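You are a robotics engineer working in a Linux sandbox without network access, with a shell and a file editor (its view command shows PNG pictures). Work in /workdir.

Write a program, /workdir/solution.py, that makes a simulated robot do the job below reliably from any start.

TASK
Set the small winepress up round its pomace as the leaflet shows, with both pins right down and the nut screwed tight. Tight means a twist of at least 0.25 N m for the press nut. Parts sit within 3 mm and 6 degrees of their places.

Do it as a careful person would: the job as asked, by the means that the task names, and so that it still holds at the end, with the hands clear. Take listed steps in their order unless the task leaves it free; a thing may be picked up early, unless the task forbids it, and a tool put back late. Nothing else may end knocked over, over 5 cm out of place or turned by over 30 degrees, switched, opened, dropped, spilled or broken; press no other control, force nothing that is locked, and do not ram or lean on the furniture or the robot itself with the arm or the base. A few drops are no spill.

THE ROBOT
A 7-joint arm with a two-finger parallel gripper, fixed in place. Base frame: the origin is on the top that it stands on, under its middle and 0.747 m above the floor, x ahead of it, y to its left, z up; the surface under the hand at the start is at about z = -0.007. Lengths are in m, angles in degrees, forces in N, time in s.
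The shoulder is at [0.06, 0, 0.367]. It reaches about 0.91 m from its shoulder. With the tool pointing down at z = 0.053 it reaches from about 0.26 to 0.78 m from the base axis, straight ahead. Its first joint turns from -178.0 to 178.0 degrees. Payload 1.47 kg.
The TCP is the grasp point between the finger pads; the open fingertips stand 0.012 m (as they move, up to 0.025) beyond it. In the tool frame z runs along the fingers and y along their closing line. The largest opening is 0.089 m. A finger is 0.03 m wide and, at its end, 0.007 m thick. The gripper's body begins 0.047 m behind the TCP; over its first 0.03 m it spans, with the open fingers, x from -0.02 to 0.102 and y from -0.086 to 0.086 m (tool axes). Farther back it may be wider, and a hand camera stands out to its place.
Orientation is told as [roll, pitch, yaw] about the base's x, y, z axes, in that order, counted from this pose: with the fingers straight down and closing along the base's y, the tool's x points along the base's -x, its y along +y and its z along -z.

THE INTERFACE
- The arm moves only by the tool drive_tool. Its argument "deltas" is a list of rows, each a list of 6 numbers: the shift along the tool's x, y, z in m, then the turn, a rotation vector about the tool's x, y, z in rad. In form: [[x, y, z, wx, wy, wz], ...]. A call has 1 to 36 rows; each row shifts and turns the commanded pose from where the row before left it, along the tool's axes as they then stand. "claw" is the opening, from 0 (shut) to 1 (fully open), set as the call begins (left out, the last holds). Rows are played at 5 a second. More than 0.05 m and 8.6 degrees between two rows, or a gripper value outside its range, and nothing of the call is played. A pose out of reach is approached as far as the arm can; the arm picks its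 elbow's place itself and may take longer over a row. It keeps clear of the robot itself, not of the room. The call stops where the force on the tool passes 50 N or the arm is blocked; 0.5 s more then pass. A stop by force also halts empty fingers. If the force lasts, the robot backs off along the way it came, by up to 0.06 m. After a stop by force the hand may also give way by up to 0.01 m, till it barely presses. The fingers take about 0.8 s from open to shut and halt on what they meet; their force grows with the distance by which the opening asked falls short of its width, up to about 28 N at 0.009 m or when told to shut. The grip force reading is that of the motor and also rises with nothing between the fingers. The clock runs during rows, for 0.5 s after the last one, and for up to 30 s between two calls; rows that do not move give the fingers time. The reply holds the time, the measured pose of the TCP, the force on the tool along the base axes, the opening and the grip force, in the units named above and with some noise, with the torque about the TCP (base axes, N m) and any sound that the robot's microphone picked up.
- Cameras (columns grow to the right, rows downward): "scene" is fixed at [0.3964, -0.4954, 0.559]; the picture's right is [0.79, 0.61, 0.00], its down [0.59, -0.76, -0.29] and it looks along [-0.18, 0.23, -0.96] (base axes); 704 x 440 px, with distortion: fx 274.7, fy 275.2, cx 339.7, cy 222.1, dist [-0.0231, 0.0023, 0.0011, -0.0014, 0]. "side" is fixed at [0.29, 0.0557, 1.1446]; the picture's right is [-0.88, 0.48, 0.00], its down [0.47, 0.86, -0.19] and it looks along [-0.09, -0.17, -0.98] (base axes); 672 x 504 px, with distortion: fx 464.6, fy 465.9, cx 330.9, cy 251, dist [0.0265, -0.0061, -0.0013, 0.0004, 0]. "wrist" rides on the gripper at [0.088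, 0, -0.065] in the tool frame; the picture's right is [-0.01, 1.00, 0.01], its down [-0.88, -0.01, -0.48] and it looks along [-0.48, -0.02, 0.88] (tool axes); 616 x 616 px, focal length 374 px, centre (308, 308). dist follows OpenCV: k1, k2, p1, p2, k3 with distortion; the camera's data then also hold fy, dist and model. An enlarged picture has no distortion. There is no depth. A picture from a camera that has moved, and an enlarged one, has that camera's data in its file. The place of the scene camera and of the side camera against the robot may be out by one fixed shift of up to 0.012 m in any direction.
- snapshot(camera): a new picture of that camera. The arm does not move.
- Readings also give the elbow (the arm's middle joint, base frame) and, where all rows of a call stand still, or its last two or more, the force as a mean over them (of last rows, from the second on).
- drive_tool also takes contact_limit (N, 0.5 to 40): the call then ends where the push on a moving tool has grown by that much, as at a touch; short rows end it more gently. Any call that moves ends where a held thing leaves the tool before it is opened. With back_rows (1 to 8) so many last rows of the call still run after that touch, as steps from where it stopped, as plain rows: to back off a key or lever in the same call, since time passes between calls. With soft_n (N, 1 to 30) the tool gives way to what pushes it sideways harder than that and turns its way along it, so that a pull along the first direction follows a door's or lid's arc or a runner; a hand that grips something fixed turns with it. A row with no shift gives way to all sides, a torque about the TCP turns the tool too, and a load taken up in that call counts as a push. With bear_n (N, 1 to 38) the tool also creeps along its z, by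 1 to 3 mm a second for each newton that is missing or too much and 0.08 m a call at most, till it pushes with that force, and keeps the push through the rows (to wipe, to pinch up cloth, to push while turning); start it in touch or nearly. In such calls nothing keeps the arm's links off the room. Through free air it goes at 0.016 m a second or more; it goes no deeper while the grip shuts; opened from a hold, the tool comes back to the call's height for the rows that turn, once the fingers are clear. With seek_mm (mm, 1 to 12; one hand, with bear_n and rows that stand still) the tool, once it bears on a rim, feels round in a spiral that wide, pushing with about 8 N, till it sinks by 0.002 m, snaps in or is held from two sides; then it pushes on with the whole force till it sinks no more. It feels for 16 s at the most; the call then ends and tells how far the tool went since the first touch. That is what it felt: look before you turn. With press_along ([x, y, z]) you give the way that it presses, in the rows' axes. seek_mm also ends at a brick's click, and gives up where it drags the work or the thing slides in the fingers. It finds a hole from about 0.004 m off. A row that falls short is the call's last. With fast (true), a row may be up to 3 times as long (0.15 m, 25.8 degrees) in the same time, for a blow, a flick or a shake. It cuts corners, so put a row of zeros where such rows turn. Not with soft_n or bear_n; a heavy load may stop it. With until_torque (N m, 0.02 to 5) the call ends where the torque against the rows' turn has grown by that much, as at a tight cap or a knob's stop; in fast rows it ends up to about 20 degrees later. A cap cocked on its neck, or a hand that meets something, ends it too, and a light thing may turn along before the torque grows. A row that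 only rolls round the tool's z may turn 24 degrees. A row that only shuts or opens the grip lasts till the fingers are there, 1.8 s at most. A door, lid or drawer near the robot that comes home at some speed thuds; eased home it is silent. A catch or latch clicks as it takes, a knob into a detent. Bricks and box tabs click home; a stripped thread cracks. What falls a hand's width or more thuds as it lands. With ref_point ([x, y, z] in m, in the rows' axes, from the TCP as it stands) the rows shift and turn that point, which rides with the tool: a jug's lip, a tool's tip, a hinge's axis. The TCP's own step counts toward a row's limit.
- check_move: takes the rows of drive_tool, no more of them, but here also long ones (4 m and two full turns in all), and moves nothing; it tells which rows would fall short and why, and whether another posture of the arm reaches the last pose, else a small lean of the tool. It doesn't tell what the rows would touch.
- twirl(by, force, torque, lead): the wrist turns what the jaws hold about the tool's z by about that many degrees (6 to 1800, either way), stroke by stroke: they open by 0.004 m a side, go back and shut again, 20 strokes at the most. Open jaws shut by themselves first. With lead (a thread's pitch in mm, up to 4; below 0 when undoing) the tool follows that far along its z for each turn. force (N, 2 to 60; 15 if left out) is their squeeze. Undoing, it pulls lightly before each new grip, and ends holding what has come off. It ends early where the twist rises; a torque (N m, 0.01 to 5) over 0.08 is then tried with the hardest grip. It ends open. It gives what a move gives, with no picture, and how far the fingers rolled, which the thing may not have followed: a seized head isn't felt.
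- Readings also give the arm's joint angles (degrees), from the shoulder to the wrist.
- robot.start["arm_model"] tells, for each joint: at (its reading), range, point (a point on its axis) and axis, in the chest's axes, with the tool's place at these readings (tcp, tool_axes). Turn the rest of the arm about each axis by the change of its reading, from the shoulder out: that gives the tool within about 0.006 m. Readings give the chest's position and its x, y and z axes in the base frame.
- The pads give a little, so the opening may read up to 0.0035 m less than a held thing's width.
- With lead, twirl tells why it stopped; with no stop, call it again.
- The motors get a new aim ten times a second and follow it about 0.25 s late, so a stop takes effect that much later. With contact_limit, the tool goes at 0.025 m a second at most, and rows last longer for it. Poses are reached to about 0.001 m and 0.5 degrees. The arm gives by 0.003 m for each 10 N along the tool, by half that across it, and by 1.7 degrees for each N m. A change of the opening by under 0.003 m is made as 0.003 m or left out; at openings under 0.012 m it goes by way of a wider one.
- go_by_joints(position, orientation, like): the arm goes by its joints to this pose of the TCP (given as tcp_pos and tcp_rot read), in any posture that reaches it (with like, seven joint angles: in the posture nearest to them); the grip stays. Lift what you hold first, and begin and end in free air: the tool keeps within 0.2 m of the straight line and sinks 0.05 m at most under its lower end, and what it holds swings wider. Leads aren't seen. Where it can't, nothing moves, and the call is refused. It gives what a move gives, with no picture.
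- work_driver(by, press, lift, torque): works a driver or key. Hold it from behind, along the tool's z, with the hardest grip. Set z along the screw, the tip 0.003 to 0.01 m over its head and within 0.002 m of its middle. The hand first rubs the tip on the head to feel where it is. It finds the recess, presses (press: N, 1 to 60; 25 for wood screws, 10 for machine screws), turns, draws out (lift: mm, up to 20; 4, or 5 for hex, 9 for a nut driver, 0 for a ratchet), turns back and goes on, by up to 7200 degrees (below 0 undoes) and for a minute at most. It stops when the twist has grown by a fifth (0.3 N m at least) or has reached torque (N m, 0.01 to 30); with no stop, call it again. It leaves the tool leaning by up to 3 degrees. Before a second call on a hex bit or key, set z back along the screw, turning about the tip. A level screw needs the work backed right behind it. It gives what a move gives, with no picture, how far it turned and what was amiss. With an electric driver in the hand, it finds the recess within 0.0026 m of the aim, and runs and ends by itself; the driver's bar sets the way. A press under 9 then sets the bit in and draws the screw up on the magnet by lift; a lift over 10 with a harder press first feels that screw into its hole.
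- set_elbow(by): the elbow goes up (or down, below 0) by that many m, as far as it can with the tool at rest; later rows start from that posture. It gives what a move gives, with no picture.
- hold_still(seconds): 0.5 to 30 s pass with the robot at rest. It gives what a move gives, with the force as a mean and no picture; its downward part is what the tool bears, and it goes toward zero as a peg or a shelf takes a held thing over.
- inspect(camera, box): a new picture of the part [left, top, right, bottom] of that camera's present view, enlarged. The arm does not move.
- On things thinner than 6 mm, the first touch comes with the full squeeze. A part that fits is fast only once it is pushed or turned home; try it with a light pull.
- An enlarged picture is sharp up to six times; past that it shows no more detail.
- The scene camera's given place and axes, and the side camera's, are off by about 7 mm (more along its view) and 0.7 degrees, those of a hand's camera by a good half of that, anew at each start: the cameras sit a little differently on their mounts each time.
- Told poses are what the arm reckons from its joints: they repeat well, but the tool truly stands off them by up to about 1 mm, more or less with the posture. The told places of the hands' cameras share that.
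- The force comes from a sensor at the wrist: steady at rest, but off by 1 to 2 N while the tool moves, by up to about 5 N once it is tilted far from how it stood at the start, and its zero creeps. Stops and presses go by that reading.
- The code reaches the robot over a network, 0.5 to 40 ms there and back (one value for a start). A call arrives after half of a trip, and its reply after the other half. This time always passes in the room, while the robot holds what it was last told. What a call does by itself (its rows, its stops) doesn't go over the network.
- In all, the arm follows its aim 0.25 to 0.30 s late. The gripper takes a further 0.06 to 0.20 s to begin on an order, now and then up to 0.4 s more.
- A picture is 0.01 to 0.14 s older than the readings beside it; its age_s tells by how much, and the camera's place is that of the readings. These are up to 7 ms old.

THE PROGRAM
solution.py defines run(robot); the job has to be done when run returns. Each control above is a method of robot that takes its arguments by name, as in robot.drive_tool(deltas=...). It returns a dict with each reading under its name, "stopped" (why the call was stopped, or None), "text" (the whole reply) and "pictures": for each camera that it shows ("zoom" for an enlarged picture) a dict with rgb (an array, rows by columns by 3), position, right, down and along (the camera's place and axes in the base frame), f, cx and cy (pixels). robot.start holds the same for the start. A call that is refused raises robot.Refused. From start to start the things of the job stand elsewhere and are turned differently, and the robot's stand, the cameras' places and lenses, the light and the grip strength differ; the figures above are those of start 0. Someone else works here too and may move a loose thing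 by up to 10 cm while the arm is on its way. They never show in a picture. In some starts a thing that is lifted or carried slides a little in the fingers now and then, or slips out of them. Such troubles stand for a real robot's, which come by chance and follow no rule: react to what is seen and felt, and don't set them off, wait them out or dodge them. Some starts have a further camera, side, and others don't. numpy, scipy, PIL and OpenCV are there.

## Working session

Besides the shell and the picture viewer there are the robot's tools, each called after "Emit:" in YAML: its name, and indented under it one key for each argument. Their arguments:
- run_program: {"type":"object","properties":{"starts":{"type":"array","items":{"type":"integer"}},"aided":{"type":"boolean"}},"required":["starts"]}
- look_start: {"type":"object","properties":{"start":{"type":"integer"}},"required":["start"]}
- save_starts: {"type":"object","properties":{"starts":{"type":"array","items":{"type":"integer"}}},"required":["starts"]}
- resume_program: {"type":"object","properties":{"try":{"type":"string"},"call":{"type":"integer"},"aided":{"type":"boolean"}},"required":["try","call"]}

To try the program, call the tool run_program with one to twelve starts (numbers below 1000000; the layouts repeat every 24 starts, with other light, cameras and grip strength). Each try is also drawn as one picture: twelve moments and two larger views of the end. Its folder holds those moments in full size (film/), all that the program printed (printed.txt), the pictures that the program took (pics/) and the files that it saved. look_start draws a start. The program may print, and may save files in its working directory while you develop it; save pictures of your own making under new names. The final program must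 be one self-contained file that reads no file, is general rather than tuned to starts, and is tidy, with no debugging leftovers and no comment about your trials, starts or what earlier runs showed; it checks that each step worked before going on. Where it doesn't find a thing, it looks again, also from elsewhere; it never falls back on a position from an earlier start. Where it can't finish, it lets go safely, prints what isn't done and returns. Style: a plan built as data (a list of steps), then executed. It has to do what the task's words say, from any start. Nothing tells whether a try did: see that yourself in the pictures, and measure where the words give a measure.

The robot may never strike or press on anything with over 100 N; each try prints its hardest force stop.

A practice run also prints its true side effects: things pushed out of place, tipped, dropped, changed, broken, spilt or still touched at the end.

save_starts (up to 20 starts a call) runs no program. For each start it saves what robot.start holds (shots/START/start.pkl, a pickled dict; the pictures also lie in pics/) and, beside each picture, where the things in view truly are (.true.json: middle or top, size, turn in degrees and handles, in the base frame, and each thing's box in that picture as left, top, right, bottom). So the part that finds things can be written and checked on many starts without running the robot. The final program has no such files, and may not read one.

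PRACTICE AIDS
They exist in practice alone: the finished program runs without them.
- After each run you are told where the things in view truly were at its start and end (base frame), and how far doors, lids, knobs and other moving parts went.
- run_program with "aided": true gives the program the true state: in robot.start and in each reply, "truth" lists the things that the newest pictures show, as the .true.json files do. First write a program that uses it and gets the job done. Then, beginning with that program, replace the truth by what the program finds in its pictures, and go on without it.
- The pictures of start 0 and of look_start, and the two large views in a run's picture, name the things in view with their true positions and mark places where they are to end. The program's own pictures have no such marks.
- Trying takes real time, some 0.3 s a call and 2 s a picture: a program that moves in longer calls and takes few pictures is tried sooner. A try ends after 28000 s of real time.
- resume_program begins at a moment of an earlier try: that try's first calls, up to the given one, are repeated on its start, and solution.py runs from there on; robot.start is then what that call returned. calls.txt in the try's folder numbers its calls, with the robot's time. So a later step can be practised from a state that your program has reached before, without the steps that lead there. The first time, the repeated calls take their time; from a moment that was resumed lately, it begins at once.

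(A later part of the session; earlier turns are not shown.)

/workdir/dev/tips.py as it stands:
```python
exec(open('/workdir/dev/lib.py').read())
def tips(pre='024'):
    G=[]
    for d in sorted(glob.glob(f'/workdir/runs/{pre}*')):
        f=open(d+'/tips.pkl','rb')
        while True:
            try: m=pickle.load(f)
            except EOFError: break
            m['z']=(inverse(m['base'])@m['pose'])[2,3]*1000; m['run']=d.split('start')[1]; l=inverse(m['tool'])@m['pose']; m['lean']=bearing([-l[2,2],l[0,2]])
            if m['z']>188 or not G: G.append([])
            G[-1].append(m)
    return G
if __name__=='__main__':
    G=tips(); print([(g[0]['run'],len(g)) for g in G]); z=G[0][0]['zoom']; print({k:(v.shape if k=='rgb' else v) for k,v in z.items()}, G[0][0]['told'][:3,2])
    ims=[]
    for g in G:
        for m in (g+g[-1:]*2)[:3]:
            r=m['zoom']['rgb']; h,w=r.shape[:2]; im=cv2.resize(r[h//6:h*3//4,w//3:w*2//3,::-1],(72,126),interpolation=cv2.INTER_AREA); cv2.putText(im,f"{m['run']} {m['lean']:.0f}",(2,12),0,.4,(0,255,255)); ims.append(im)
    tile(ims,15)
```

```bash
cd /workdir && cat /tmp/p.py; cat dev/trace.py; cat dev/build.sh; cat dev/sub.py
```

```text
exec(open('/workdir/dev/tips.py').read().split("if __name__")[0])
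POINT = Shape([("steel", lathe([(1.1, 0), (2.95, 5.3), (2.95, 14)], sides=28))], [], [("steel", lathe([(3.4, 13), (3.4, 15)]))], step=0.6)
SHAFT = Shape([('steel', lathe([(1.1, 0), (2.95, 5.3), (2.95, 40)], sides=28))], [], [('steel', lathe([(3.4, 39), (3.4, 41)]))], step=0.6)
def scan(pose,view,pinch):
    R=[]
    for a in np.arange(-7,7.1,.5):
        f=pinch@turn('y',a); p=fit(POINT,f@inverse(pinch)@pose,[view],(.01,.3,.01,.5,.5,.5),reaches=(7,4,2),frame=f)
        R.append(((support(POINT,p,[view])+support(SHAFT,p,[view]))/2-.008*abs(a),a,p))
    return R
ims=[]
for g in tips():
    o=[]
    for m in g[:2]:
        pic=dict(m['zoom']); K=float(sys.argv[1]); pic['rgb']=cv2.resize(pic['rgb'],None,fx=K,fy=K,interpolation=cv2.INTER_AREA)
        for k in ('f','cx','cy'): pic[k]*=K
        v=View(pic,inverse(m['told'])@m['vpose'],m['tool'],m['opening']); t0=time.time(); R=scan(m['pose'],v,m['tool']@m['anchor']); s,a,p=max(R,key=lambda r:r[0])
        s2=max([r[0] for r in R if norm(r[2][:3,3]-p[:3,3])>.002]); o.append((s,s2,(inverse(m['tool'])@p)[:3,3]*1000,(inverse(m['pose'])@p)[0,3]*1000))
        im=cv2.getRectSubPix(draw(v,POINT,p),(int(120*K),int(150*K)),tuple(v.project(p[:3,3])+[0,25*K])); ims.append(cv2.resize(im,(72,90),interpolation=cv2.INTER_AREA))
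    print(g[0]['run'],round(g[0]['lean']),*['%.2f/%.2f d%.1f'%(s,s2,d) for s,s2,_,d in o],'diff %.1f'%norm(o[0][2]-o[1][2]),end=' | ')
print(time.time()-t0); tile(ims,12)


# ======================= development tracing (not part of the final file)
import pickle, time, traceback, os
np.set_printoptions(suppress=True, precision=1, linewidth=200, floatmode='fixed')
_L = open('log.txt', 'w'); _S = dict(job=None, n=0, truth=[], k=0, step=None)
import re
def log(a): print(re.sub(r'(?<=\S) +', ' ', a).replace('[ ', '['), file=_L, flush=True)
def _tw(p):
    t = to_twist(p); return np.r_[t[:3] * 1000, np.degrees(t[3:])]
def _rel(p):
    j = _S['job']; q = inverse(j.base.pose) @ p if j and j.base else p
    return np.r_[q[:3, 3] * 1000, yaw_of(q), np.degrees(q[:2, 2])]
_KNOWN = ('t:', 'tcp_', 'contact_force', 'ft_torque', 'opening', 'finger_force', 'joint angles', 'elbow', 'joints allow', 'chest', 'mean force', 'truth')
class _Robot:
    def __init__(s, r): s.r = r; s.start = r.start; s.Refused = r.Refused
    def __getattr__(s, name):
        f = getattr(s.r, name)
        def call(**kw):
            _S['n'] += 1
            try: r = f(**kw)
            except s.r.Refused as e: log(f"  #{_S['n']} {name} REFUSED {e}"); raise
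            if 'truth' in r and name in ('snapshot', 'inspect'): _S['truth'] = r['truth']
            if name in ('snapshot', 'inspect'): _S['pic'] = _S['n']; return r
            extra = ' | '.join(l for l in r['text'].split('\n') if not l.startswith(_KNOWN))
            extra = extra.replace('the force on the tool changed by as much as was asked', 'touch').split('; the commanded pose')[0] + (' |' + extra.split('; the commanded pose')[1].split('|', 1)[1] if '; the commanded pose' in extra and '|' in extra.split('; the commanded pose')[1] else '')
            if name == 'check_move':
                if 'every row' not in extra: log(f"  #{_S['n']} check: {extra}")
                return r
            p = shift(*r['tcp_pos']); p[:3, :3] = Rotation.from_euler('xyz', r['tcp_rot'], degrees=True).as_matrix(); p = p @ turn('y', 180)
            j = _S['job']; o = {k: (round(v, 2) if isinstance(v, float) else v) for k, v in kw.items() if k not in ('deltas', 'position', 'orientation', 'like')}
            w = ('H', _rel(p @ j.held.local)) if j and j.held and j.held.holder is j.arm else ('T', _rel(p @ DOWN))
            log(f"  #{_S['n']} {r['t']:.1f} {name[:2]}{len(kw.get('deltas', []))} {o or ''} {w[0]}{w[1]} F{r['contact_force']} Mz{r['ft_torque'][2]} o{r['opening']*1000:.1f} g{r['finger_force']:.0f} {[round(a) for a in r['joint angles']] if len(kw.get('deltas', 'x' * 9)) > 8 and 'contact_limit' not in kw else ''} {extra[:260]}".replace(', ', ',').replace('  ', ' ').replace('  ', ' ').replace("'", '').replace('contact_limit: ', 'cl'))
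            return r
        return call
def _overlay(view, shape, pose, others, tag):
    im = np.ascontiguousarray(view.rgb[:, :, ::-1]); k = 1232 / im.shape[1]
    im = cv2.resize(im, None, fx=k, fy=k, interpolation=cv2.INTER_CUBIC)
    for u in (view.project(apply(pose, shape.points[view.edges(shape, pose, others)])) + .5) * k - .5:
        cv2.circle(im, (int(u[0] * 16), int(u[1] * 16)), 20, (0, 255, 0), -1, cv2.LINE_AA, 4)
    cv2.imwrite(f"m{_S['pic']:03d}_{tag}.jpg", im)
_init = Job.__init__
def _ji(s, robot): _init(s, robot); _S['job'] = s
Job.__init__ = _ji
_lk = likeness
def likeness(shape, pose, views, others=()):
    v = _lk(shape, pose, views, others); _S['last'] = (v, pose); return v
def _truth(thing):
    c = apply(thing.pose, thing.shape.middle)
    T = [t for t in _S['truth'] if t['name'].endswith(thing.kind.name)]
    if not T: return ''
    t = min(T, key=lambda t: norm(c - t['centre']))
    return f"err{(c - t['centre']) * 1000} yaw{(yaw_of(thing.pose) - t['yaw'] + 90) % 180 - 90:.1f} tilt {tilt_of(thing.pose):.1f}/{t['tilt']}"
_me = Scene.measure
def _dump(s, thing, views, **k):
    j = _S['job']
    pickle.dump(dict(kind=thing.kind.name, held=thing.holder is j.arm, anchor=j.grip.anchor if j.grip else None, mount=j.arm.mount, truth=_S['truth'], table=s.table,
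        views=[(getattr(w, 'number', 0), w.tool, w.opening) for w in views], others=[(t.kind.name, t.pose) for t in s.things if t is not thing], **k), _M); _M.flush()
def _measure(s, thing, views, *a, **k):
    j = _S['job']; before = thing.pose; ok = _me(s, thing, views, *a, **k); pose = thing.pose; v = _lk(thing.shape, pose, views, s.besides(thing))
    fr = j.arm.pose @ j.grip.anchor if thing.holder is j.arm else before
    d = _tw(inverse(fr) @ pose @ inverse(before) @ fr); odd = not ok or v < .68 or norm(d[:3]) > 1.5 or norm(d[3:]) > 2
    log(f"  {'PIC' if odd else 'pic'}{_S['pic']}x{len(views)} {thing.kind.name}{' (held)' if thing.holder is j.arm else ''} {'' if ok else 'FAIL '}{v:.2f} d={d} at{_rel(pose)} {_truth(thing)}")
    if odd or len(views) == 1 and thing is not j.base: _overlay(views[-1], thing.shape, pose, s.besides(thing), thing.kind.name.replace(' ', ''))
    _dump(s, thing, views, before=before, after=pose, ok=ok, like=v, args=(a, k))
    return ok
_M = open('measures.pkl', 'wb')
Scene.measure = _measure
_fi = Scene.find
def _find(s, thing, search, close):
    before = thing.pose; t0 = time.process_time(); _fi(s, thing, search, close); ok = thing in s.things
    v = _lk(thing.shape, thing.pose, search.views, s.besides(thing))
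    log(f"  {'FIND' if close or not ok else 'find'}{_S['pic']} {thing.kind.name} close={close} ok={ok} {v:.2f} at{_rel(thing.pose)} {_truth(thing)} cpu {time.process_time() - t0:.0f}")
    if close: _overlay(search.views[-1], thing.shape, thing.pose, s.besides(thing), 'find' + thing.kind.name.replace(' ', ''))
    if close: _dump(s, thing, search.views, before=before, after=thing.pose, ok=ok, like=v, find=True)
Scene.find = _find
_vi = View.__init__
def _view(s, *a): _vi(s, *a); s.number = _S.get('pic', 0); _S['view'] = s
View.__init__ = _view
def _wrap(cls, name, show=lambda r: ''):
    f = getattr(cls, name)
    def g(s, *a, **k):
        t0 = time.process_time()
        if cls is Job: log(f"{name} {[getattr(x, 'name', None) or getattr(getattr(x, 'kind', None), 'name', '') for x in a]} (next call {_S['n'] + 1})")
        if name == 'advance': _save(s)
        try: r = f(s, *a, **k)
        except Trouble as e: log(f"!! {name}: {e}"); raise
        if cls is not Job: log(f"  {name} {show(r)} cpu {time.process_time() - t0:.1f}")
        return r
    setattr(cls, name, g)
def _save(s):
    T = s.scene.things
    pickle.dump(dict(table=s.scene.table, unknown=s.scene.unknown.data.astype(np.float16), mount=s.arm.mount, aim=s.arm.aim,
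        things=[(t.kind.name, t.local, T.index(t.holder) if t.holder in T else None) for t in T]), open(f"state{_S['n']}.pkl", 'wb'))
for _n in ('advance', 'park', 'grasp', 'let_go', 'survey', 'seek', 'aside', 'recover'):
    if hasattr(Job, _n): _wrap(Job, _n)
_pol = lambda p: (_S['job'].kinematics.to_polar(p) * [1, 1000, 1000, 1, 1, 1]).round().astype(int)
for _n in ('choose', 'slide'): _wrap(Planner, _n, lambda m: 'None' if m is None else f"cost {m.cost:.1f} g{(m.thing.kind.grips + [m.grip]).index(m.grip)} w{m.grip.width} pick{_pol(m.thing.pose @ m.take @ m.grip.tool)} put{_pol(m.way[-1] @ m.put @ m.grip.tool)}")
_wrap(Planner, 'outlook', lambda p: str(_pol(p)))
_wrap(Planner, 'route', lambda r: str([(len(p), int(t), *_pol(p[-1])[:3].tolist()) for p, t in r]))
_mf = Job.inspect
def _inspect(s, *things):
    _mf(s, *things)
    for t in things:
        m = min((s.misfit(t, seat) for step in PLAN if step.kind is t.kind for seat in step.seats), key=sum)
        log(f"VERIFY {t.kind.name} {m[0]:.1f}/{m[1]:.1f}{'' if t.seat is not None else ' NO'} n{sum(t.seat is not None for t in s.scene.things)}@{_S['n']}")
Job.inspect = _inspect
_si = Job.sight
def _sight(s):
    _si(s)
    if s.held.kind is PIN and norm((s.held.middle - s.base.middle)[:2]) < 0.13 and _rel(s.held.pose)[2] > 143:
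        v = _S['view']; u = np.clip(v.project(s.held.pose[:3, 3]) + [0, 15], 78, 537).round().astype(int).tolist()
        z = s.arm.robot.inspect(camera='wrist', box=[u[0] - 77, u[1] - 77, u[0] + 77, u[1] + 77])['pictures']['zoom']
        pickle.dump(dict(n=v.number, zoom=z, rgb=v.rgb, f=v.focal, centre=v.centre, told=v.told, vpose=v.pose, tool=v.tool, opening=v.opening, pose=s.held.pose, anchor=s.grip.anchor, base=s.base.pose, truth=_S['truth']), _Z); _Z.flush()
_Z = open('tips.pkl', 'wb'); Job.sight = _sight
_run = run
_print = print
def print(*a, **k):
    if k or not isinstance(a[0], Exception): _print(*a, **k)
def run(robot):
    try: _run(_Robot(robot))
    except Exception as e:
        log(traceback.format_exc()); print('ERR', repr(e))
    log(f'cpu {time.process_time():.0f}')
#!/bin/bash
# build.sh [extra dev files...]
cd /workdir; cat src/*.py "$@" > solution.py; python3 -m py_compile solution.py && rm -rf __pycache__
def sub(p, *pairs):
    p='/workdir/'+p; s=open(p).read()
    for a,b in zip(pairs[::2],pairs[1::2]):
        if '…' in a:
            x,y=a.split('…'); assert s.count(x)==1,(p,x,s.count(x)); i=s.index(x); j=s.index(y,i+len(x)) if y else len(s); s=s[:i]+b+s[j:]
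        else:
            assert s.count(a)==1,(p,a,s.count(a)); s=s.replace(a,b)
    open(p,'w').write(s)
```

```bash
cd /workdir && cat src/b_models.py src/e_arm.py
```

```text
# ---------------------------------------------------------------- the hand

DOWN = turn("x", 180)
WIDEST = 89.0
FINGER_HULLS = 10
CAMERA = np.array([0.088, 0.0, -0.065])


def fingertip(opening):
    """How far the fingertips stand beyond the TCP (mm) at this opening (mm): they swing on 55 mm links."""
    return np.sqrt(55.0 ** 2 - (opening / 2 - 9.0) ** 2) - 30.0


@lru_cache(maxsize=None)
def hand_solids(opening):
    """Corners of the fingers, the palm, the wrist and the camera in the tool's axes (mm)."""
    half, tip = opening / 2, fingertip(opening)
    swing = np.degrees(np.arcsin(35.5 / 55) - np.arcsin((half - 9) / 55))
    joint = box([-15, 15], [half + 6, half + 18], [tip - 52, tip - 41])
    knuckle = [[x, y, z] for x in (-7, 7) for y, z in ((0, -6), (50, 13), (53, 22), (42, 45), (31, 38))]
    finger = [box([-16, 16], [half, half + 7], [tip - 40, tip]),
              box([-9, 9], [half + 7, half + 14], [tip - 42, tip - 8.5]),
              np.vstack([joint, joint + [0, 15, -15]]),
              np.vstack([joint, box([-15, 15], [14, 26], [-76])]),
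              apply(turn("x", swing), knuckle) + [0, 35, -91]]
    palm = np.vstack([box([-23, 23], [-52, 52], [-47]), box([-38, 38], [-50, 50], [-130, -150])])
    camera = box([70, 116], [-20, 20], [-104, -60])
    bracket = np.vstack([box([30], [-8, 8], [-135, -115]), box([85], [-12, 12], [-100, -80])])
    return (finger + [corners * [1, -1, 1] for corners in finger]
            + [palm, camera, bracket, box([-59, -30], [-18, 18], [-123, -81]), box([-42, 42], [-42, 42], [-250, -150])])


@lru_cache(maxsize=None)
def hand_corners(opening):
    return np.vstack(hand_solids(opening)) * MM


@lru_cache(maxsize=None)
def hand_hulls(opening):
    return [planes_of(ConvexHull(corners * MM)) for corners in hand_solids(opening)]


@lru_cache(maxsize=None)
def hand_cloud(opening):
    return Shape([("grey", corners) for corners in hand_solids(opening)], step=16.0).coarse


def stand_shape():
    """The robot's own plate, foot and camera pole."""
    solids = [box([-138, 140], [-131, 218], [72, 100]), lathe([(116, 0), (116, 72)]),
              lathe([(68, 100), (68, 430)], 60), lathe([(25, 100), (25, 600)], -100, 170)]
    return Shape([("grey", corners) for corners in solids], step=8.0)


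# ---------------------------------------------------------------- the parts

TRAY_FLOOR, POMACE_TOP, SPINDLE_TOP, SOCKET_X = 45.0, 119.5, 218.0, 85.0
HALF_HEIGHT, TOP_LUG = 110.0, 99.5
PIN_SHAFT, PIN_LENGTH = 96.4, 119.0
BOARD_HEIGHT, BLOCK_HEIGHT, BLOCK_X, PLATE_HEIGHT = 15.5, 34.0, 28.0, 28.0


def base_marks():
    """The sockets and the spout, which tell how the base is turned."""
    sockets = (SOCKET_X, -SOCKET_X)
    solids = [("red", lathe([(8.9, TRAY_FLOOR - 1), (8.9, 60.8)], x)) for x in sockets]
    solids += [("red", box([9 * side, 12 * side], [111, 137.6], [40, 52.8])) for side in (1, -1)]
    return solids, [arc(3.5, 60.8, x, sides=12) for x in sockets]


def base_shape():
    solids, lines = base_marks()
    solids += [("steel", lathe([(7, POMACE_TOP), (7, 212.5), (4.1, SPINDLE_TOP)]))]
    lines += [arc(radius, 58.7, start=95, end=445, sides=72) for radius in (113, 107.8)]
    lines += [arc(54.8, POMACE_TOP, sides=36)]
    fillers = [("red", lathe([(113, 40), (113, TRAY_FLOOR)], sides=36)),
               ("wood", lathe([(57, TRAY_FLOOR), (57, 105), (54.6, POMACE_TOP)], sides=24))]
    fillers += [("red", np.vstack([arc(radius, z, start=a, end=a + 15, sides=1) for radius in (108.8, 113)
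                                   for z in (TRAY_FLOOR, 58.6)])) for a in np.arange(97.5, 440, 15)]
    return Shape(solids, lines, fillers, step=3.0)


def half_shape():
    stave = np.vstack([box([62], [-9.4, 9.4], [0, HALF_HEIGHT]), box([70.2], [-10.5, 10.5], [0, HALF_HEIGHT])])
    lugs = [(1, 24.8), (1, 90.0), (-1, 34.4), (-1, TOP_LUG)]
    hoops = [(18.0, 34.4), (83.5, TOP_LUG)]
    solids = [("wood", apply(turn("z", angle), stave)) for angle in range(10, 180, 20)]
    solids += [("red", lathe([(8.7, z - 6.5), (8.7, z)], side * SOCKET_X)) for side, z in lugs]
    lines = [arc(3.7, z, side * SOCKET_X, sides=12) for side, z in lugs]
    lines += [line for low, high in hoops
              for line in (arc(73, low, end=180, sides=27), arc(71.4, high, end=180, sides=9))]
    fillers = [("red", np.vstack([arc(73, z, start=angle, end=angle + 20, sides=3) for z in hoop]
                                 + [arc(71, z, start=angle, end=angle + 20, sides=1) for z in hoop]))
               for hoop in hoops for angle in range(0, 180, 20)]
    fillers += [("red", np.vstack([box([side * x], [y], [z - 6.5, z]) for x, y in ((72, 3), (79, 3), (83, 8), (67, 27))]))
                for side, z in lugs]
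    return Shape(solids, lines, fillers, step=3.0)


def board_shape():
    outline = [np.vstack([arc(57.9, z, start=1, end=179, sides=18)]) for z in (0, BOARD_HEIGHT)]
    knob = lathe([(7.5, BOARD_HEIGHT), (7.5, 42.1), (5.6, 45)], y=38)
    return Shape([("wood", np.vstack(outline)), ("knob", knob)], [arc(9, BOARD_HEIGHT, start=10, end=170, sides=8)])


def nut_shape():
    bar = apply(turn("y", 90), lathe([(5.7, -54), (5.7, 54)], -21, sides=14))
    solids = [lathe([(16, 0), (16, 28)], sides=24), bar, ball(9.6, 54, 21), ball(9.6, -54, 21)]
    return Shape([("red", corners) for corners in solids], [arc(7.3, 28)])


def pin_shape():
    return Shape([("steel", lathe([(1.1, 0), (2.9, 5.3), (2.9, PIN_SHAFT)], sides=14)),
                  ("brass", lathe([(6.2, PIN_SHAFT), (7.9, 98.3), (7.9, 116.2), (6.15, PIN_LENGTH)]))])


def plate_shape():
    return Shape([("grey", lathe([(48, 0), (48, 6)], sides=48)),
                  ("grey", lathe([(15.5, 6), (15.5, PLATE_HEIGHT)], sides=24))], [arc(7.9, PLATE_HEIGHT)])


def leaflet_shape():
    """The slanting sheet and the room that its struts take."""
    sheet = apply(turn("x", 60.5), box([-210.5, 210.5], [0, 302.5], [0, 3]))
    struts = np.vstack([box([-150, 150], [10, 190], [0]), box([-150, 150], [125], [210])])
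    return Shape([("paper", sheet)], [], [("air", struts)], step=6.0)


def wooden_box(x, y, z, rounding=0.3):
    """A box whose rounded edges make it look a little smaller."""
    x, y = x / 2 - rounding, y / 2 - rounding
    return Shape([("wood", box([-x, x], [-y, y], [rounding, z - rounding]))])


# ---------------------------------------------------------------- how the parts are held

@dataclass(eq=False)
class Grip:
    """A way to hold a part: the tool's pose in the part's axes, the pinched point in the tool's, the width (mm)."""
    tool: np.ndarray
    anchor: np.ndarray
    width: int
    cost: float
    lifts: bool = True

    @property
    def opening(self):
        return min(self.width + 10, int(WIDEST))

    def shows(self, point, hulls):
        """Whether the hand camera has this point of the part in its picture, well clear of these solids."""
        in_picture = unit(apply(inverse(self.tool), point) - CAMERA)[0] < 0.14
        return in_picture and not hidden(hulls, np.array([point]), apply(self.tool, CAMERA), 2 * MM)[0]


def pinches(point, width, headings, leans, depth, aside=0.0, cost=0.0, axes=np.eye(4), lifts=True):
    """Grips on a point of a part, which lies depth from the fingertips and aside of their middle (mm).

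    A heading is the side that the camera is on; a lean below zero brings the camera over the part.
    Both are counted from a hand that comes down the z of the given axes.
    """
    anchor = shift(aside * MM, 0, (fingertip(width) - depth) * MM)
    return [Grip(shift(*np.array(point) * MM) @ axes @ turn("z", heading) @ turn("y", lean) @ DOWN @ inverse(anchor),
                 anchor, width, cost + min((lean / 25) ** 2, 4), lifts) for heading in headings for lean in leans]


def half_grips():
    """By the top of a stave, or by an end stave between its lugs."""
    grips = []
    for angle in range(30, 151, 20):
        stave, headings, cost = turn("z", angle), (angle - 90, angle + 90), abs(angle - 90) / 15
        for lean in (-35, -26, -18, 18, 26, 35):
            grips += pinches(apply(stave, [65.8, 0, 101]), 12, headings, [lean], 10, lean / 10, cost + lean / 100)
        for lean in (-52, 52):
            grips += pinches(apply(stave, [65.8, 0, 104]), 12, headings, [lean], 10, lean / 6, cost + 2)
    for (angle, heading, z), lean in itertools.product(((10, -80, 54), (170, -100, 64)), (58, 72, 108)):
        point = apply(turn("z", angle), [66.1, 0, z + (lean - 90) / 4])
        grips += pinches(point, 8, [heading], [lean], 3, cost=5) + pinches(point, 8, [heading + 180], [-lean], 3, cost=5)
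    return grips


def pin_grips():
    """By the head, from above or, where the pin lies flat, with a corner of the pads; the shaft serves for pulling."""
    grips = (pinches((0, 0, 108), 16, [0], (0, -8, 8), 9, aside=-5)
             + pinches((0, 0, 112), 16, [0], (-35, -28, -20, 0, 20, 30), 3.5, cost=0.6)
             + pinches((0, 0, 110), 16, [0], (-68, -35, -20, -10), 7, aside=6, cost=0.4)
             + pinches((0, 0, 110), 16, [0], (18, 28, 34, 40), 7, aside=-7, cost=0.2))
    for lean, depth, aside in ((32, 5, 13), (45, 3.7, 12.3), (58, 3, 11), (72, 2.7, 7.5), (87, 5, 0), (105, 2.7, -6)):
        grips += [grip for side in (1, -1) for grip in pinches((0, 0, 107.5), 16, [0], [side * lean], depth, -side * aside, 2)]
    for z in (25, 50, 72):
        grips += pinches((0, 0, z), 6, (0, 180), [0], 0.9 + z / 20, cost=5 - z / 50, axes=turn("y", 87), lifts=False)
    return grips + [grip for side in (1, -1) for grip in pinches((0, 0, 10), 6, [0], [side * 130], 0.8, side * 15, 5, lifts=False)]


def board_grips():
    """By the knob, or by the faces where the board has fallen over."""
    headings, leans = range(0, 360, 15), (-55, -40, -30, -20, -10, 0, 10, 20, 30, 40)
    grips = pinches((0, 38, 36), 15, headings, leans, 7) + pinches((0, 38, 40), 15, headings, leans, 2, cost=1.5)
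    for angle in (15, 40, 140, 165):
        rim = turn("z", angle - 90)
        grips += pinches(apply(rim, [0, 49, 7.7]), 15, (0, 180), (-25, 0, 25), 5, cost=6, axes=rim @ turn("x", -90))
    return grips


def block_grips():
    """By the ends or by the sides; the steep ones serve to turn the block over."""
    leans = (-35, -25, -15, -8, 0, 8, 15, 25, 35)
    return (pinches((0, 0, 28), 78, [0], leans, 4) + pinches((0, 0, 30), 78, [0], leans, 2, cost=0.7)
            + pinches((0, 0, 23), 24, [90], leans, 9, cost=0.3)
            + pinches((0, 0, 17), 78, [0], (-60, -45, -30, 30, 45, 60), -4, cost=2)
            + pinches((0, 24, 22), 24, [90], (0, 30, 45, 60), 4, cost=2)
            + pinches((0, -24, 22), 24, [90], (0, -30, -45, -60), 4, cost=2)
            + pinches((3, 0, 17), 34, [90], (-35, -15, 0, 25), 2, cost=3, axes=turn("y", 90)))


def plate_grips():
    """By the hub, or across the rim where the plate lies on its hub."""
    return (pinches((0, 0, 19), 31, [0], (0, -8, 8), 9) + pinches((0, 0, 21), 31, [0], (-35, -25, -15, 15, 25, 35), 5)
            + pinches((0, 0, 23), 31, [0], [-55], 3, cost=2))


def nut_grips():
    """By the hub, or by a ball for pulling."""
    return (pinches((0, 0, 17), 31, [0], [0], 10)
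            + pinches((0, 0, 19), 31, (0, -22, 22), (-45, -35, -25, -15, 15, 25, 35), 7)
            + pinches((0, 0, 8), 31, [0], (-145, -130, -115, 115, 130, 145), 4, cost=2)
            + pinches((54, 0, 21), 19, range(-30, 31, 15), (30, 45, 58), 4, 5, cost=4, lifts=False)
            + pinches((54, 0, 21), 19, range(150, 211, 15), (-30, -45, -58), 4, -5, cost=4, lifts=False))


@dataclass(eq=False)
class Kind:
    """A sort of thing. It looks the same after a turn by its symmetry; 0 stands for any turn.

    clarity is the share of its edges that a picture commonly shows.
    tumbles are the tilts in which it may come to rest, other than upright.
    """
    name: str
    shape: Shape
    count: int
    symmetry: int
    clarity: float
    grips: list = field(default_factory=list)
    tumbles: list = field(default_factory=list)
    reversible: bool = False

    @cached_property
    def turns(self):
        """The turns that leave the thing as it looks."""
        over = shift(z=2 * self.shape.middle[2]) @ turn("y", 180)
        return [turn("z", angle) @ side for side in [np.eye(4), over][:1 + self.reversible]
                for angle in range(0, 360, self.symmetry or 15)]

    @cached_property
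    def rests(self):
        return [np.eye(4)] + [turn(axis, angle) for axis, angle in self.tumbles]

    @cached_property
    def slants(self):
        """Tilts all round, some twenty degrees apart."""
        return [turn("y", tilt) @ turn("z", side) for tilt in range(0, 101 if self.reversible else 181, 20)
                for side in np.linspace(0, self.symmetry, 2 + int(self.symmetry * np.sin(np.radians(tilt)) / 24))[:-1]]


BASE = Kind("press base", base_shape(), 1, 360, 0.85)
LEAFLET = Kind("leaflet", leaflet_shape(), 1, 360, 0.8)
HALF = Kind("cage half", half_shape(), 2, 360, 0.75, half_grips(), [("x", -90), ("x", 90), ("x", 180)])
PIN = Kind("pin", pin_shape(), 2, 0, 0.7, pin_grips(), [("y", 87)])
PIN_BLOCK = Kind("pin block", wooden_box(90, 40, 40), 1, 180, 0.9)
BOARD = Kind("board", board_shape(), 2, 360, 0.8, board_grips(), [("x", 137), ("x", 90)])
BLOCK = Kind("block", wooden_box(24, 78, BLOCK_HEIGHT), 2, 180, 0.95, block_grips(), [("y", 90), ("x", 90)], True)
PLATE = Kind("plate", plate_shape(), 1, 0, 0.8, plate_grips(), [("x", 180)])
NUT = Kind("nut", nut_shape(), 1, 180, 0.8, nut_grips(), [("x", 171), ("x", 90)])
KINDS = [BASE, LEAFLET, HALF, BOARD, PLATE, NUT, PIN_BLOCK, BLOCK, PIN]

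# ---------------------------------------------------------------- the arm

class Kinematics:
    """The arm's chain of joints, from the model that the robot gives."""

    def __init__(self, start):
        model, chest = start["arm_model"], np.array(start["chest position"])
        self.zero = np.radians(model["at"])
        self.limits = np.radians(np.array(model["range"]) + np.outer([6, 6, 6, 1.5, 6, 6, 6], [1, -1])).T
        self.pivots, self.axes = np.array(model["point"]) + chest, unit(np.array(model["axis"]))
        self.tool = shift(*(model["tcp"] + chest))
        self.tool[:3, :3] = np.transpose(model["tool_axes"])
        self.shoulder = self.pivots[0]

    def forward(self, joints):
        """Tool poses, joint places and joint axes for rows of joint angles."""
        chain = np.tile(np.eye(4), (len(joints), 1, 1))
        pivots, axes = [], []
        for angles, pivot, axis in zip((joints - self.zero).T, self.pivots, self.axes):
            pivots.append(chain[:, :3, :3] @ pivot + chain[:, :3, 3])
            axes.append(chain[:, :3, :3] @ axis)
            link = np.tile(np.eye(4), (len(joints), 1, 1))
            link[:, :3, :3] = Rotation.from_rotvec(np.outer(angles, axis)).as_matrix()
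            link[:, :3, 3] = pivot - link[:, :3, :3] @ pivot
            chain = chain @ link
        return chain @ self.tool, np.stack(pivots, 1), np.stack(axes, 1)

    def solve(self, poses):
        """Elbow-up joint angles for these tool poses, whether they reach them, and the joints' places."""
        poses = np.array(poses)
        polar = np.radians([self.to_polar(pose)[[0, 3]] for pose in poses])
        joints = np.c_[polar[:, 0], np.tile([0.2, 0, 1.8, 0, 1.0], (len(poses), 1)), -polar[:, 1]]
        for count in range(28):
            tools, pivots, axes = self.forward(joints)
            turns = Rotation.from_matrix(poses[:, :3, :3] @ tools[:, :3, :3].transpose(0, 2, 1)).as_rotvec()
            miss = np.c_[poses[:, :3, 3] - tools[:, :3, 3], 0.3 * turns][..., None]
            effect = np.concatenate([np.cross(axes, tools[:, None, :3, 3] - pivots), 0.3 * axes], 2)
            ease = (joints * [0, 0, -0.3, 0, -0.1, 0, 0] * (count < 18))[..., None]
            cause = effect.transpose(0, 2, 1)
            step = (ease + effect @ np.linalg.solve(cause @ effect + 2e-4 * np.eye(6), miss - cause @ ease))[..., 0]
            joints = np.clip(joints + step / np.maximum(1, np.abs(step).max(1, keepdims=True) / 0.4), *self.limits)
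        stretch = norm(pivots[:, 5] - self.shoulder) / (norm(pivots[:, 3] - self.shoulder) + norm(pivots[:, 5] - pivots[:, 3]))
        return np.degrees(joints), (norm(miss[..., 0]) < MM) & (stretch < 0.988), pivots

    def to_polar(self, pose):
        """A tool pose as bearing, distance and height about the first joint, then spin, lean and cant."""
        out = pose[:3, 3] - self.shoulder
        axes = turn("z", -bearing(out)) @ pose @ DOWN
        lean, cant = bearing([norm(axes[:2, 0]), -axes[2, 0]]), bearing([axes[2, 2], axes[2, 1]])
        return np.array([bearing(out), norm(out[:2]), pose[2, 3], yaw_of(axes), lean, cant])

    def from_polar(self, polar):
        angle, distance, height, spin, lean, cant = polar
        return (shift(*self.shoulder[:2]) @ turn("z", angle) @ shift(distance, 0, height)
                @ turn("z", spin) @ turn("y", lean) @ turn("x", cant) @ DOWN)

    def sweep(self, stations, step=0.04):
        """Tool poses, a row apart, that lead round the robot through these polar stations."""
        stations = np.array(stations)
        angle, distance, height, spin, lean, cant = np.diff(stations, axis=0).T
        lengths = norm(np.c_[np.radians(angle) * np.maximum(stations[1:, 1], stations[:-1, 1]), distance, height])
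        rows = np.r_[0, np.cumsum(np.maximum(lengths / step, (np.hypot(angle + spin, lean) + abs(cant)) / 8.3))]
        return [self.from_polar([np.interp(row, rows, column) for column in stations.T])
                for row in np.linspace(0, rows[-1], int(rows[-1]) + 2)[1:]]


def between(a, b, step=0.045, angle=8.4):
    """Poses on the straight way from a to b."""
    twist = to_twist(inverse(a) @ b)
    count = max(1, int(np.ceil(max(norm(twist[:3]) / step, np.degrees(norm(twist[3:])) / angle))))
    return [a @ from_twist(twist * (k + 1) / count) for k in range(count)]


class Arm:
    """Moves the tool and keeps track of its commanded pose."""

    def __init__(self, robot):
        self.robot = robot
        self.kinematics = Kinematics(robot.start)
        self.reading = robot.start
        self.aim = self.pose
        self.mount = np.eye(4)

    @property
    def pose(self):
        pose = shift(*self.reading["tcp_pos"])
        pose[:3, :3] = Rotation.from_euler("xyz", self.reading["tcp_rot"], degrees=True).as_matrix()
        return pose @ turn("y", 180)

    @property
    def opening(self):
        return self.reading["opening"] / MM

    @property
    def twist(self):
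        return self.reading["ft_torque"][2]

    @property
    def joints(self):
        return np.array(self.reading["joint angles"])

    def look(self):
        picture = self.robot.snapshot(camera="wrist")["pictures"]["wrist"]
        return View(picture, self.mount, self.pose, round(self.opening))

    def follow(self, poses, opening=None, rest=0, **options):
        """Drives through the poses; True if nothing stopped the tool."""
        if opening is not None:
            options["claw"] = float(np.clip(opening / WIDEST, 0, 1))
        poses = list(poses) + [poses[-1]] * rest
        for first in range(0, len(poses), 36):
            rows, aim = [], self.aim
            for pose in poses[first:first + 36]:
                row = to_twist(inverse(aim) @ pose)
                rows.append([*row[:3].round(4).tolist(), *np.radians(np.degrees(row[3:]).round(2)).tolist()])
                aim = aim @ from_twist(rows[-1])
            self.reading = self.robot.drive_tool(deltas=rows, **options)
            stopped = self.reading["stopped"] or "out of reach" in self.reading["text"]
            self.aim = self.pose if stopped else aim
            if stopped:
                return False
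        return True

    def line(self, goal, step=0.045, **options):
        return self.follow(between(self.aim, goal, step), **options)

    def trim(self, local=np.eye(4)):
        """Counts further moves from where a point that rides with the tool has come to rest."""
        self.aim = shift(*((self.pose - self.aim) @ local)[:3, 3]) @ self.aim

    def rise(self, height, step=0.02, **options):
        return self.line(shift(z=height) @ self.aim, step, **options)

    def set_fingers(self, opening):
        self.follow([self.aim], opening)

    def take_posture(self, pose):
        """Goes to a pose in free air and brings the elbow up, little by little."""
        joints = self.kinematics.solve([pose])[0][0]
        angles = Rotation.from_matrix((pose @ turn("y", 180))[:3, :3]).as_euler("xyz", degrees=True)
        for like in np.linspace(self.joints, joints, 2 + int(abs(joints - self.joints)[2] / 28))[1:]:
            self.reading = self.robot.go_by_joints(position=pose[:3, 3].tolist(), orientation=angles.tolist(),
                                                   like=like.tolist())
            self.aim = self.pose

    def mend_posture(self):
        """Brings the elbow back up where it has strayed."""
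        if abs(self.joints[2] - self.kinematics.solve([self.aim])[0][0, 2]) > 18:
            with suppress(self.robot.Refused):
                self.take_posture(self.aim)
```

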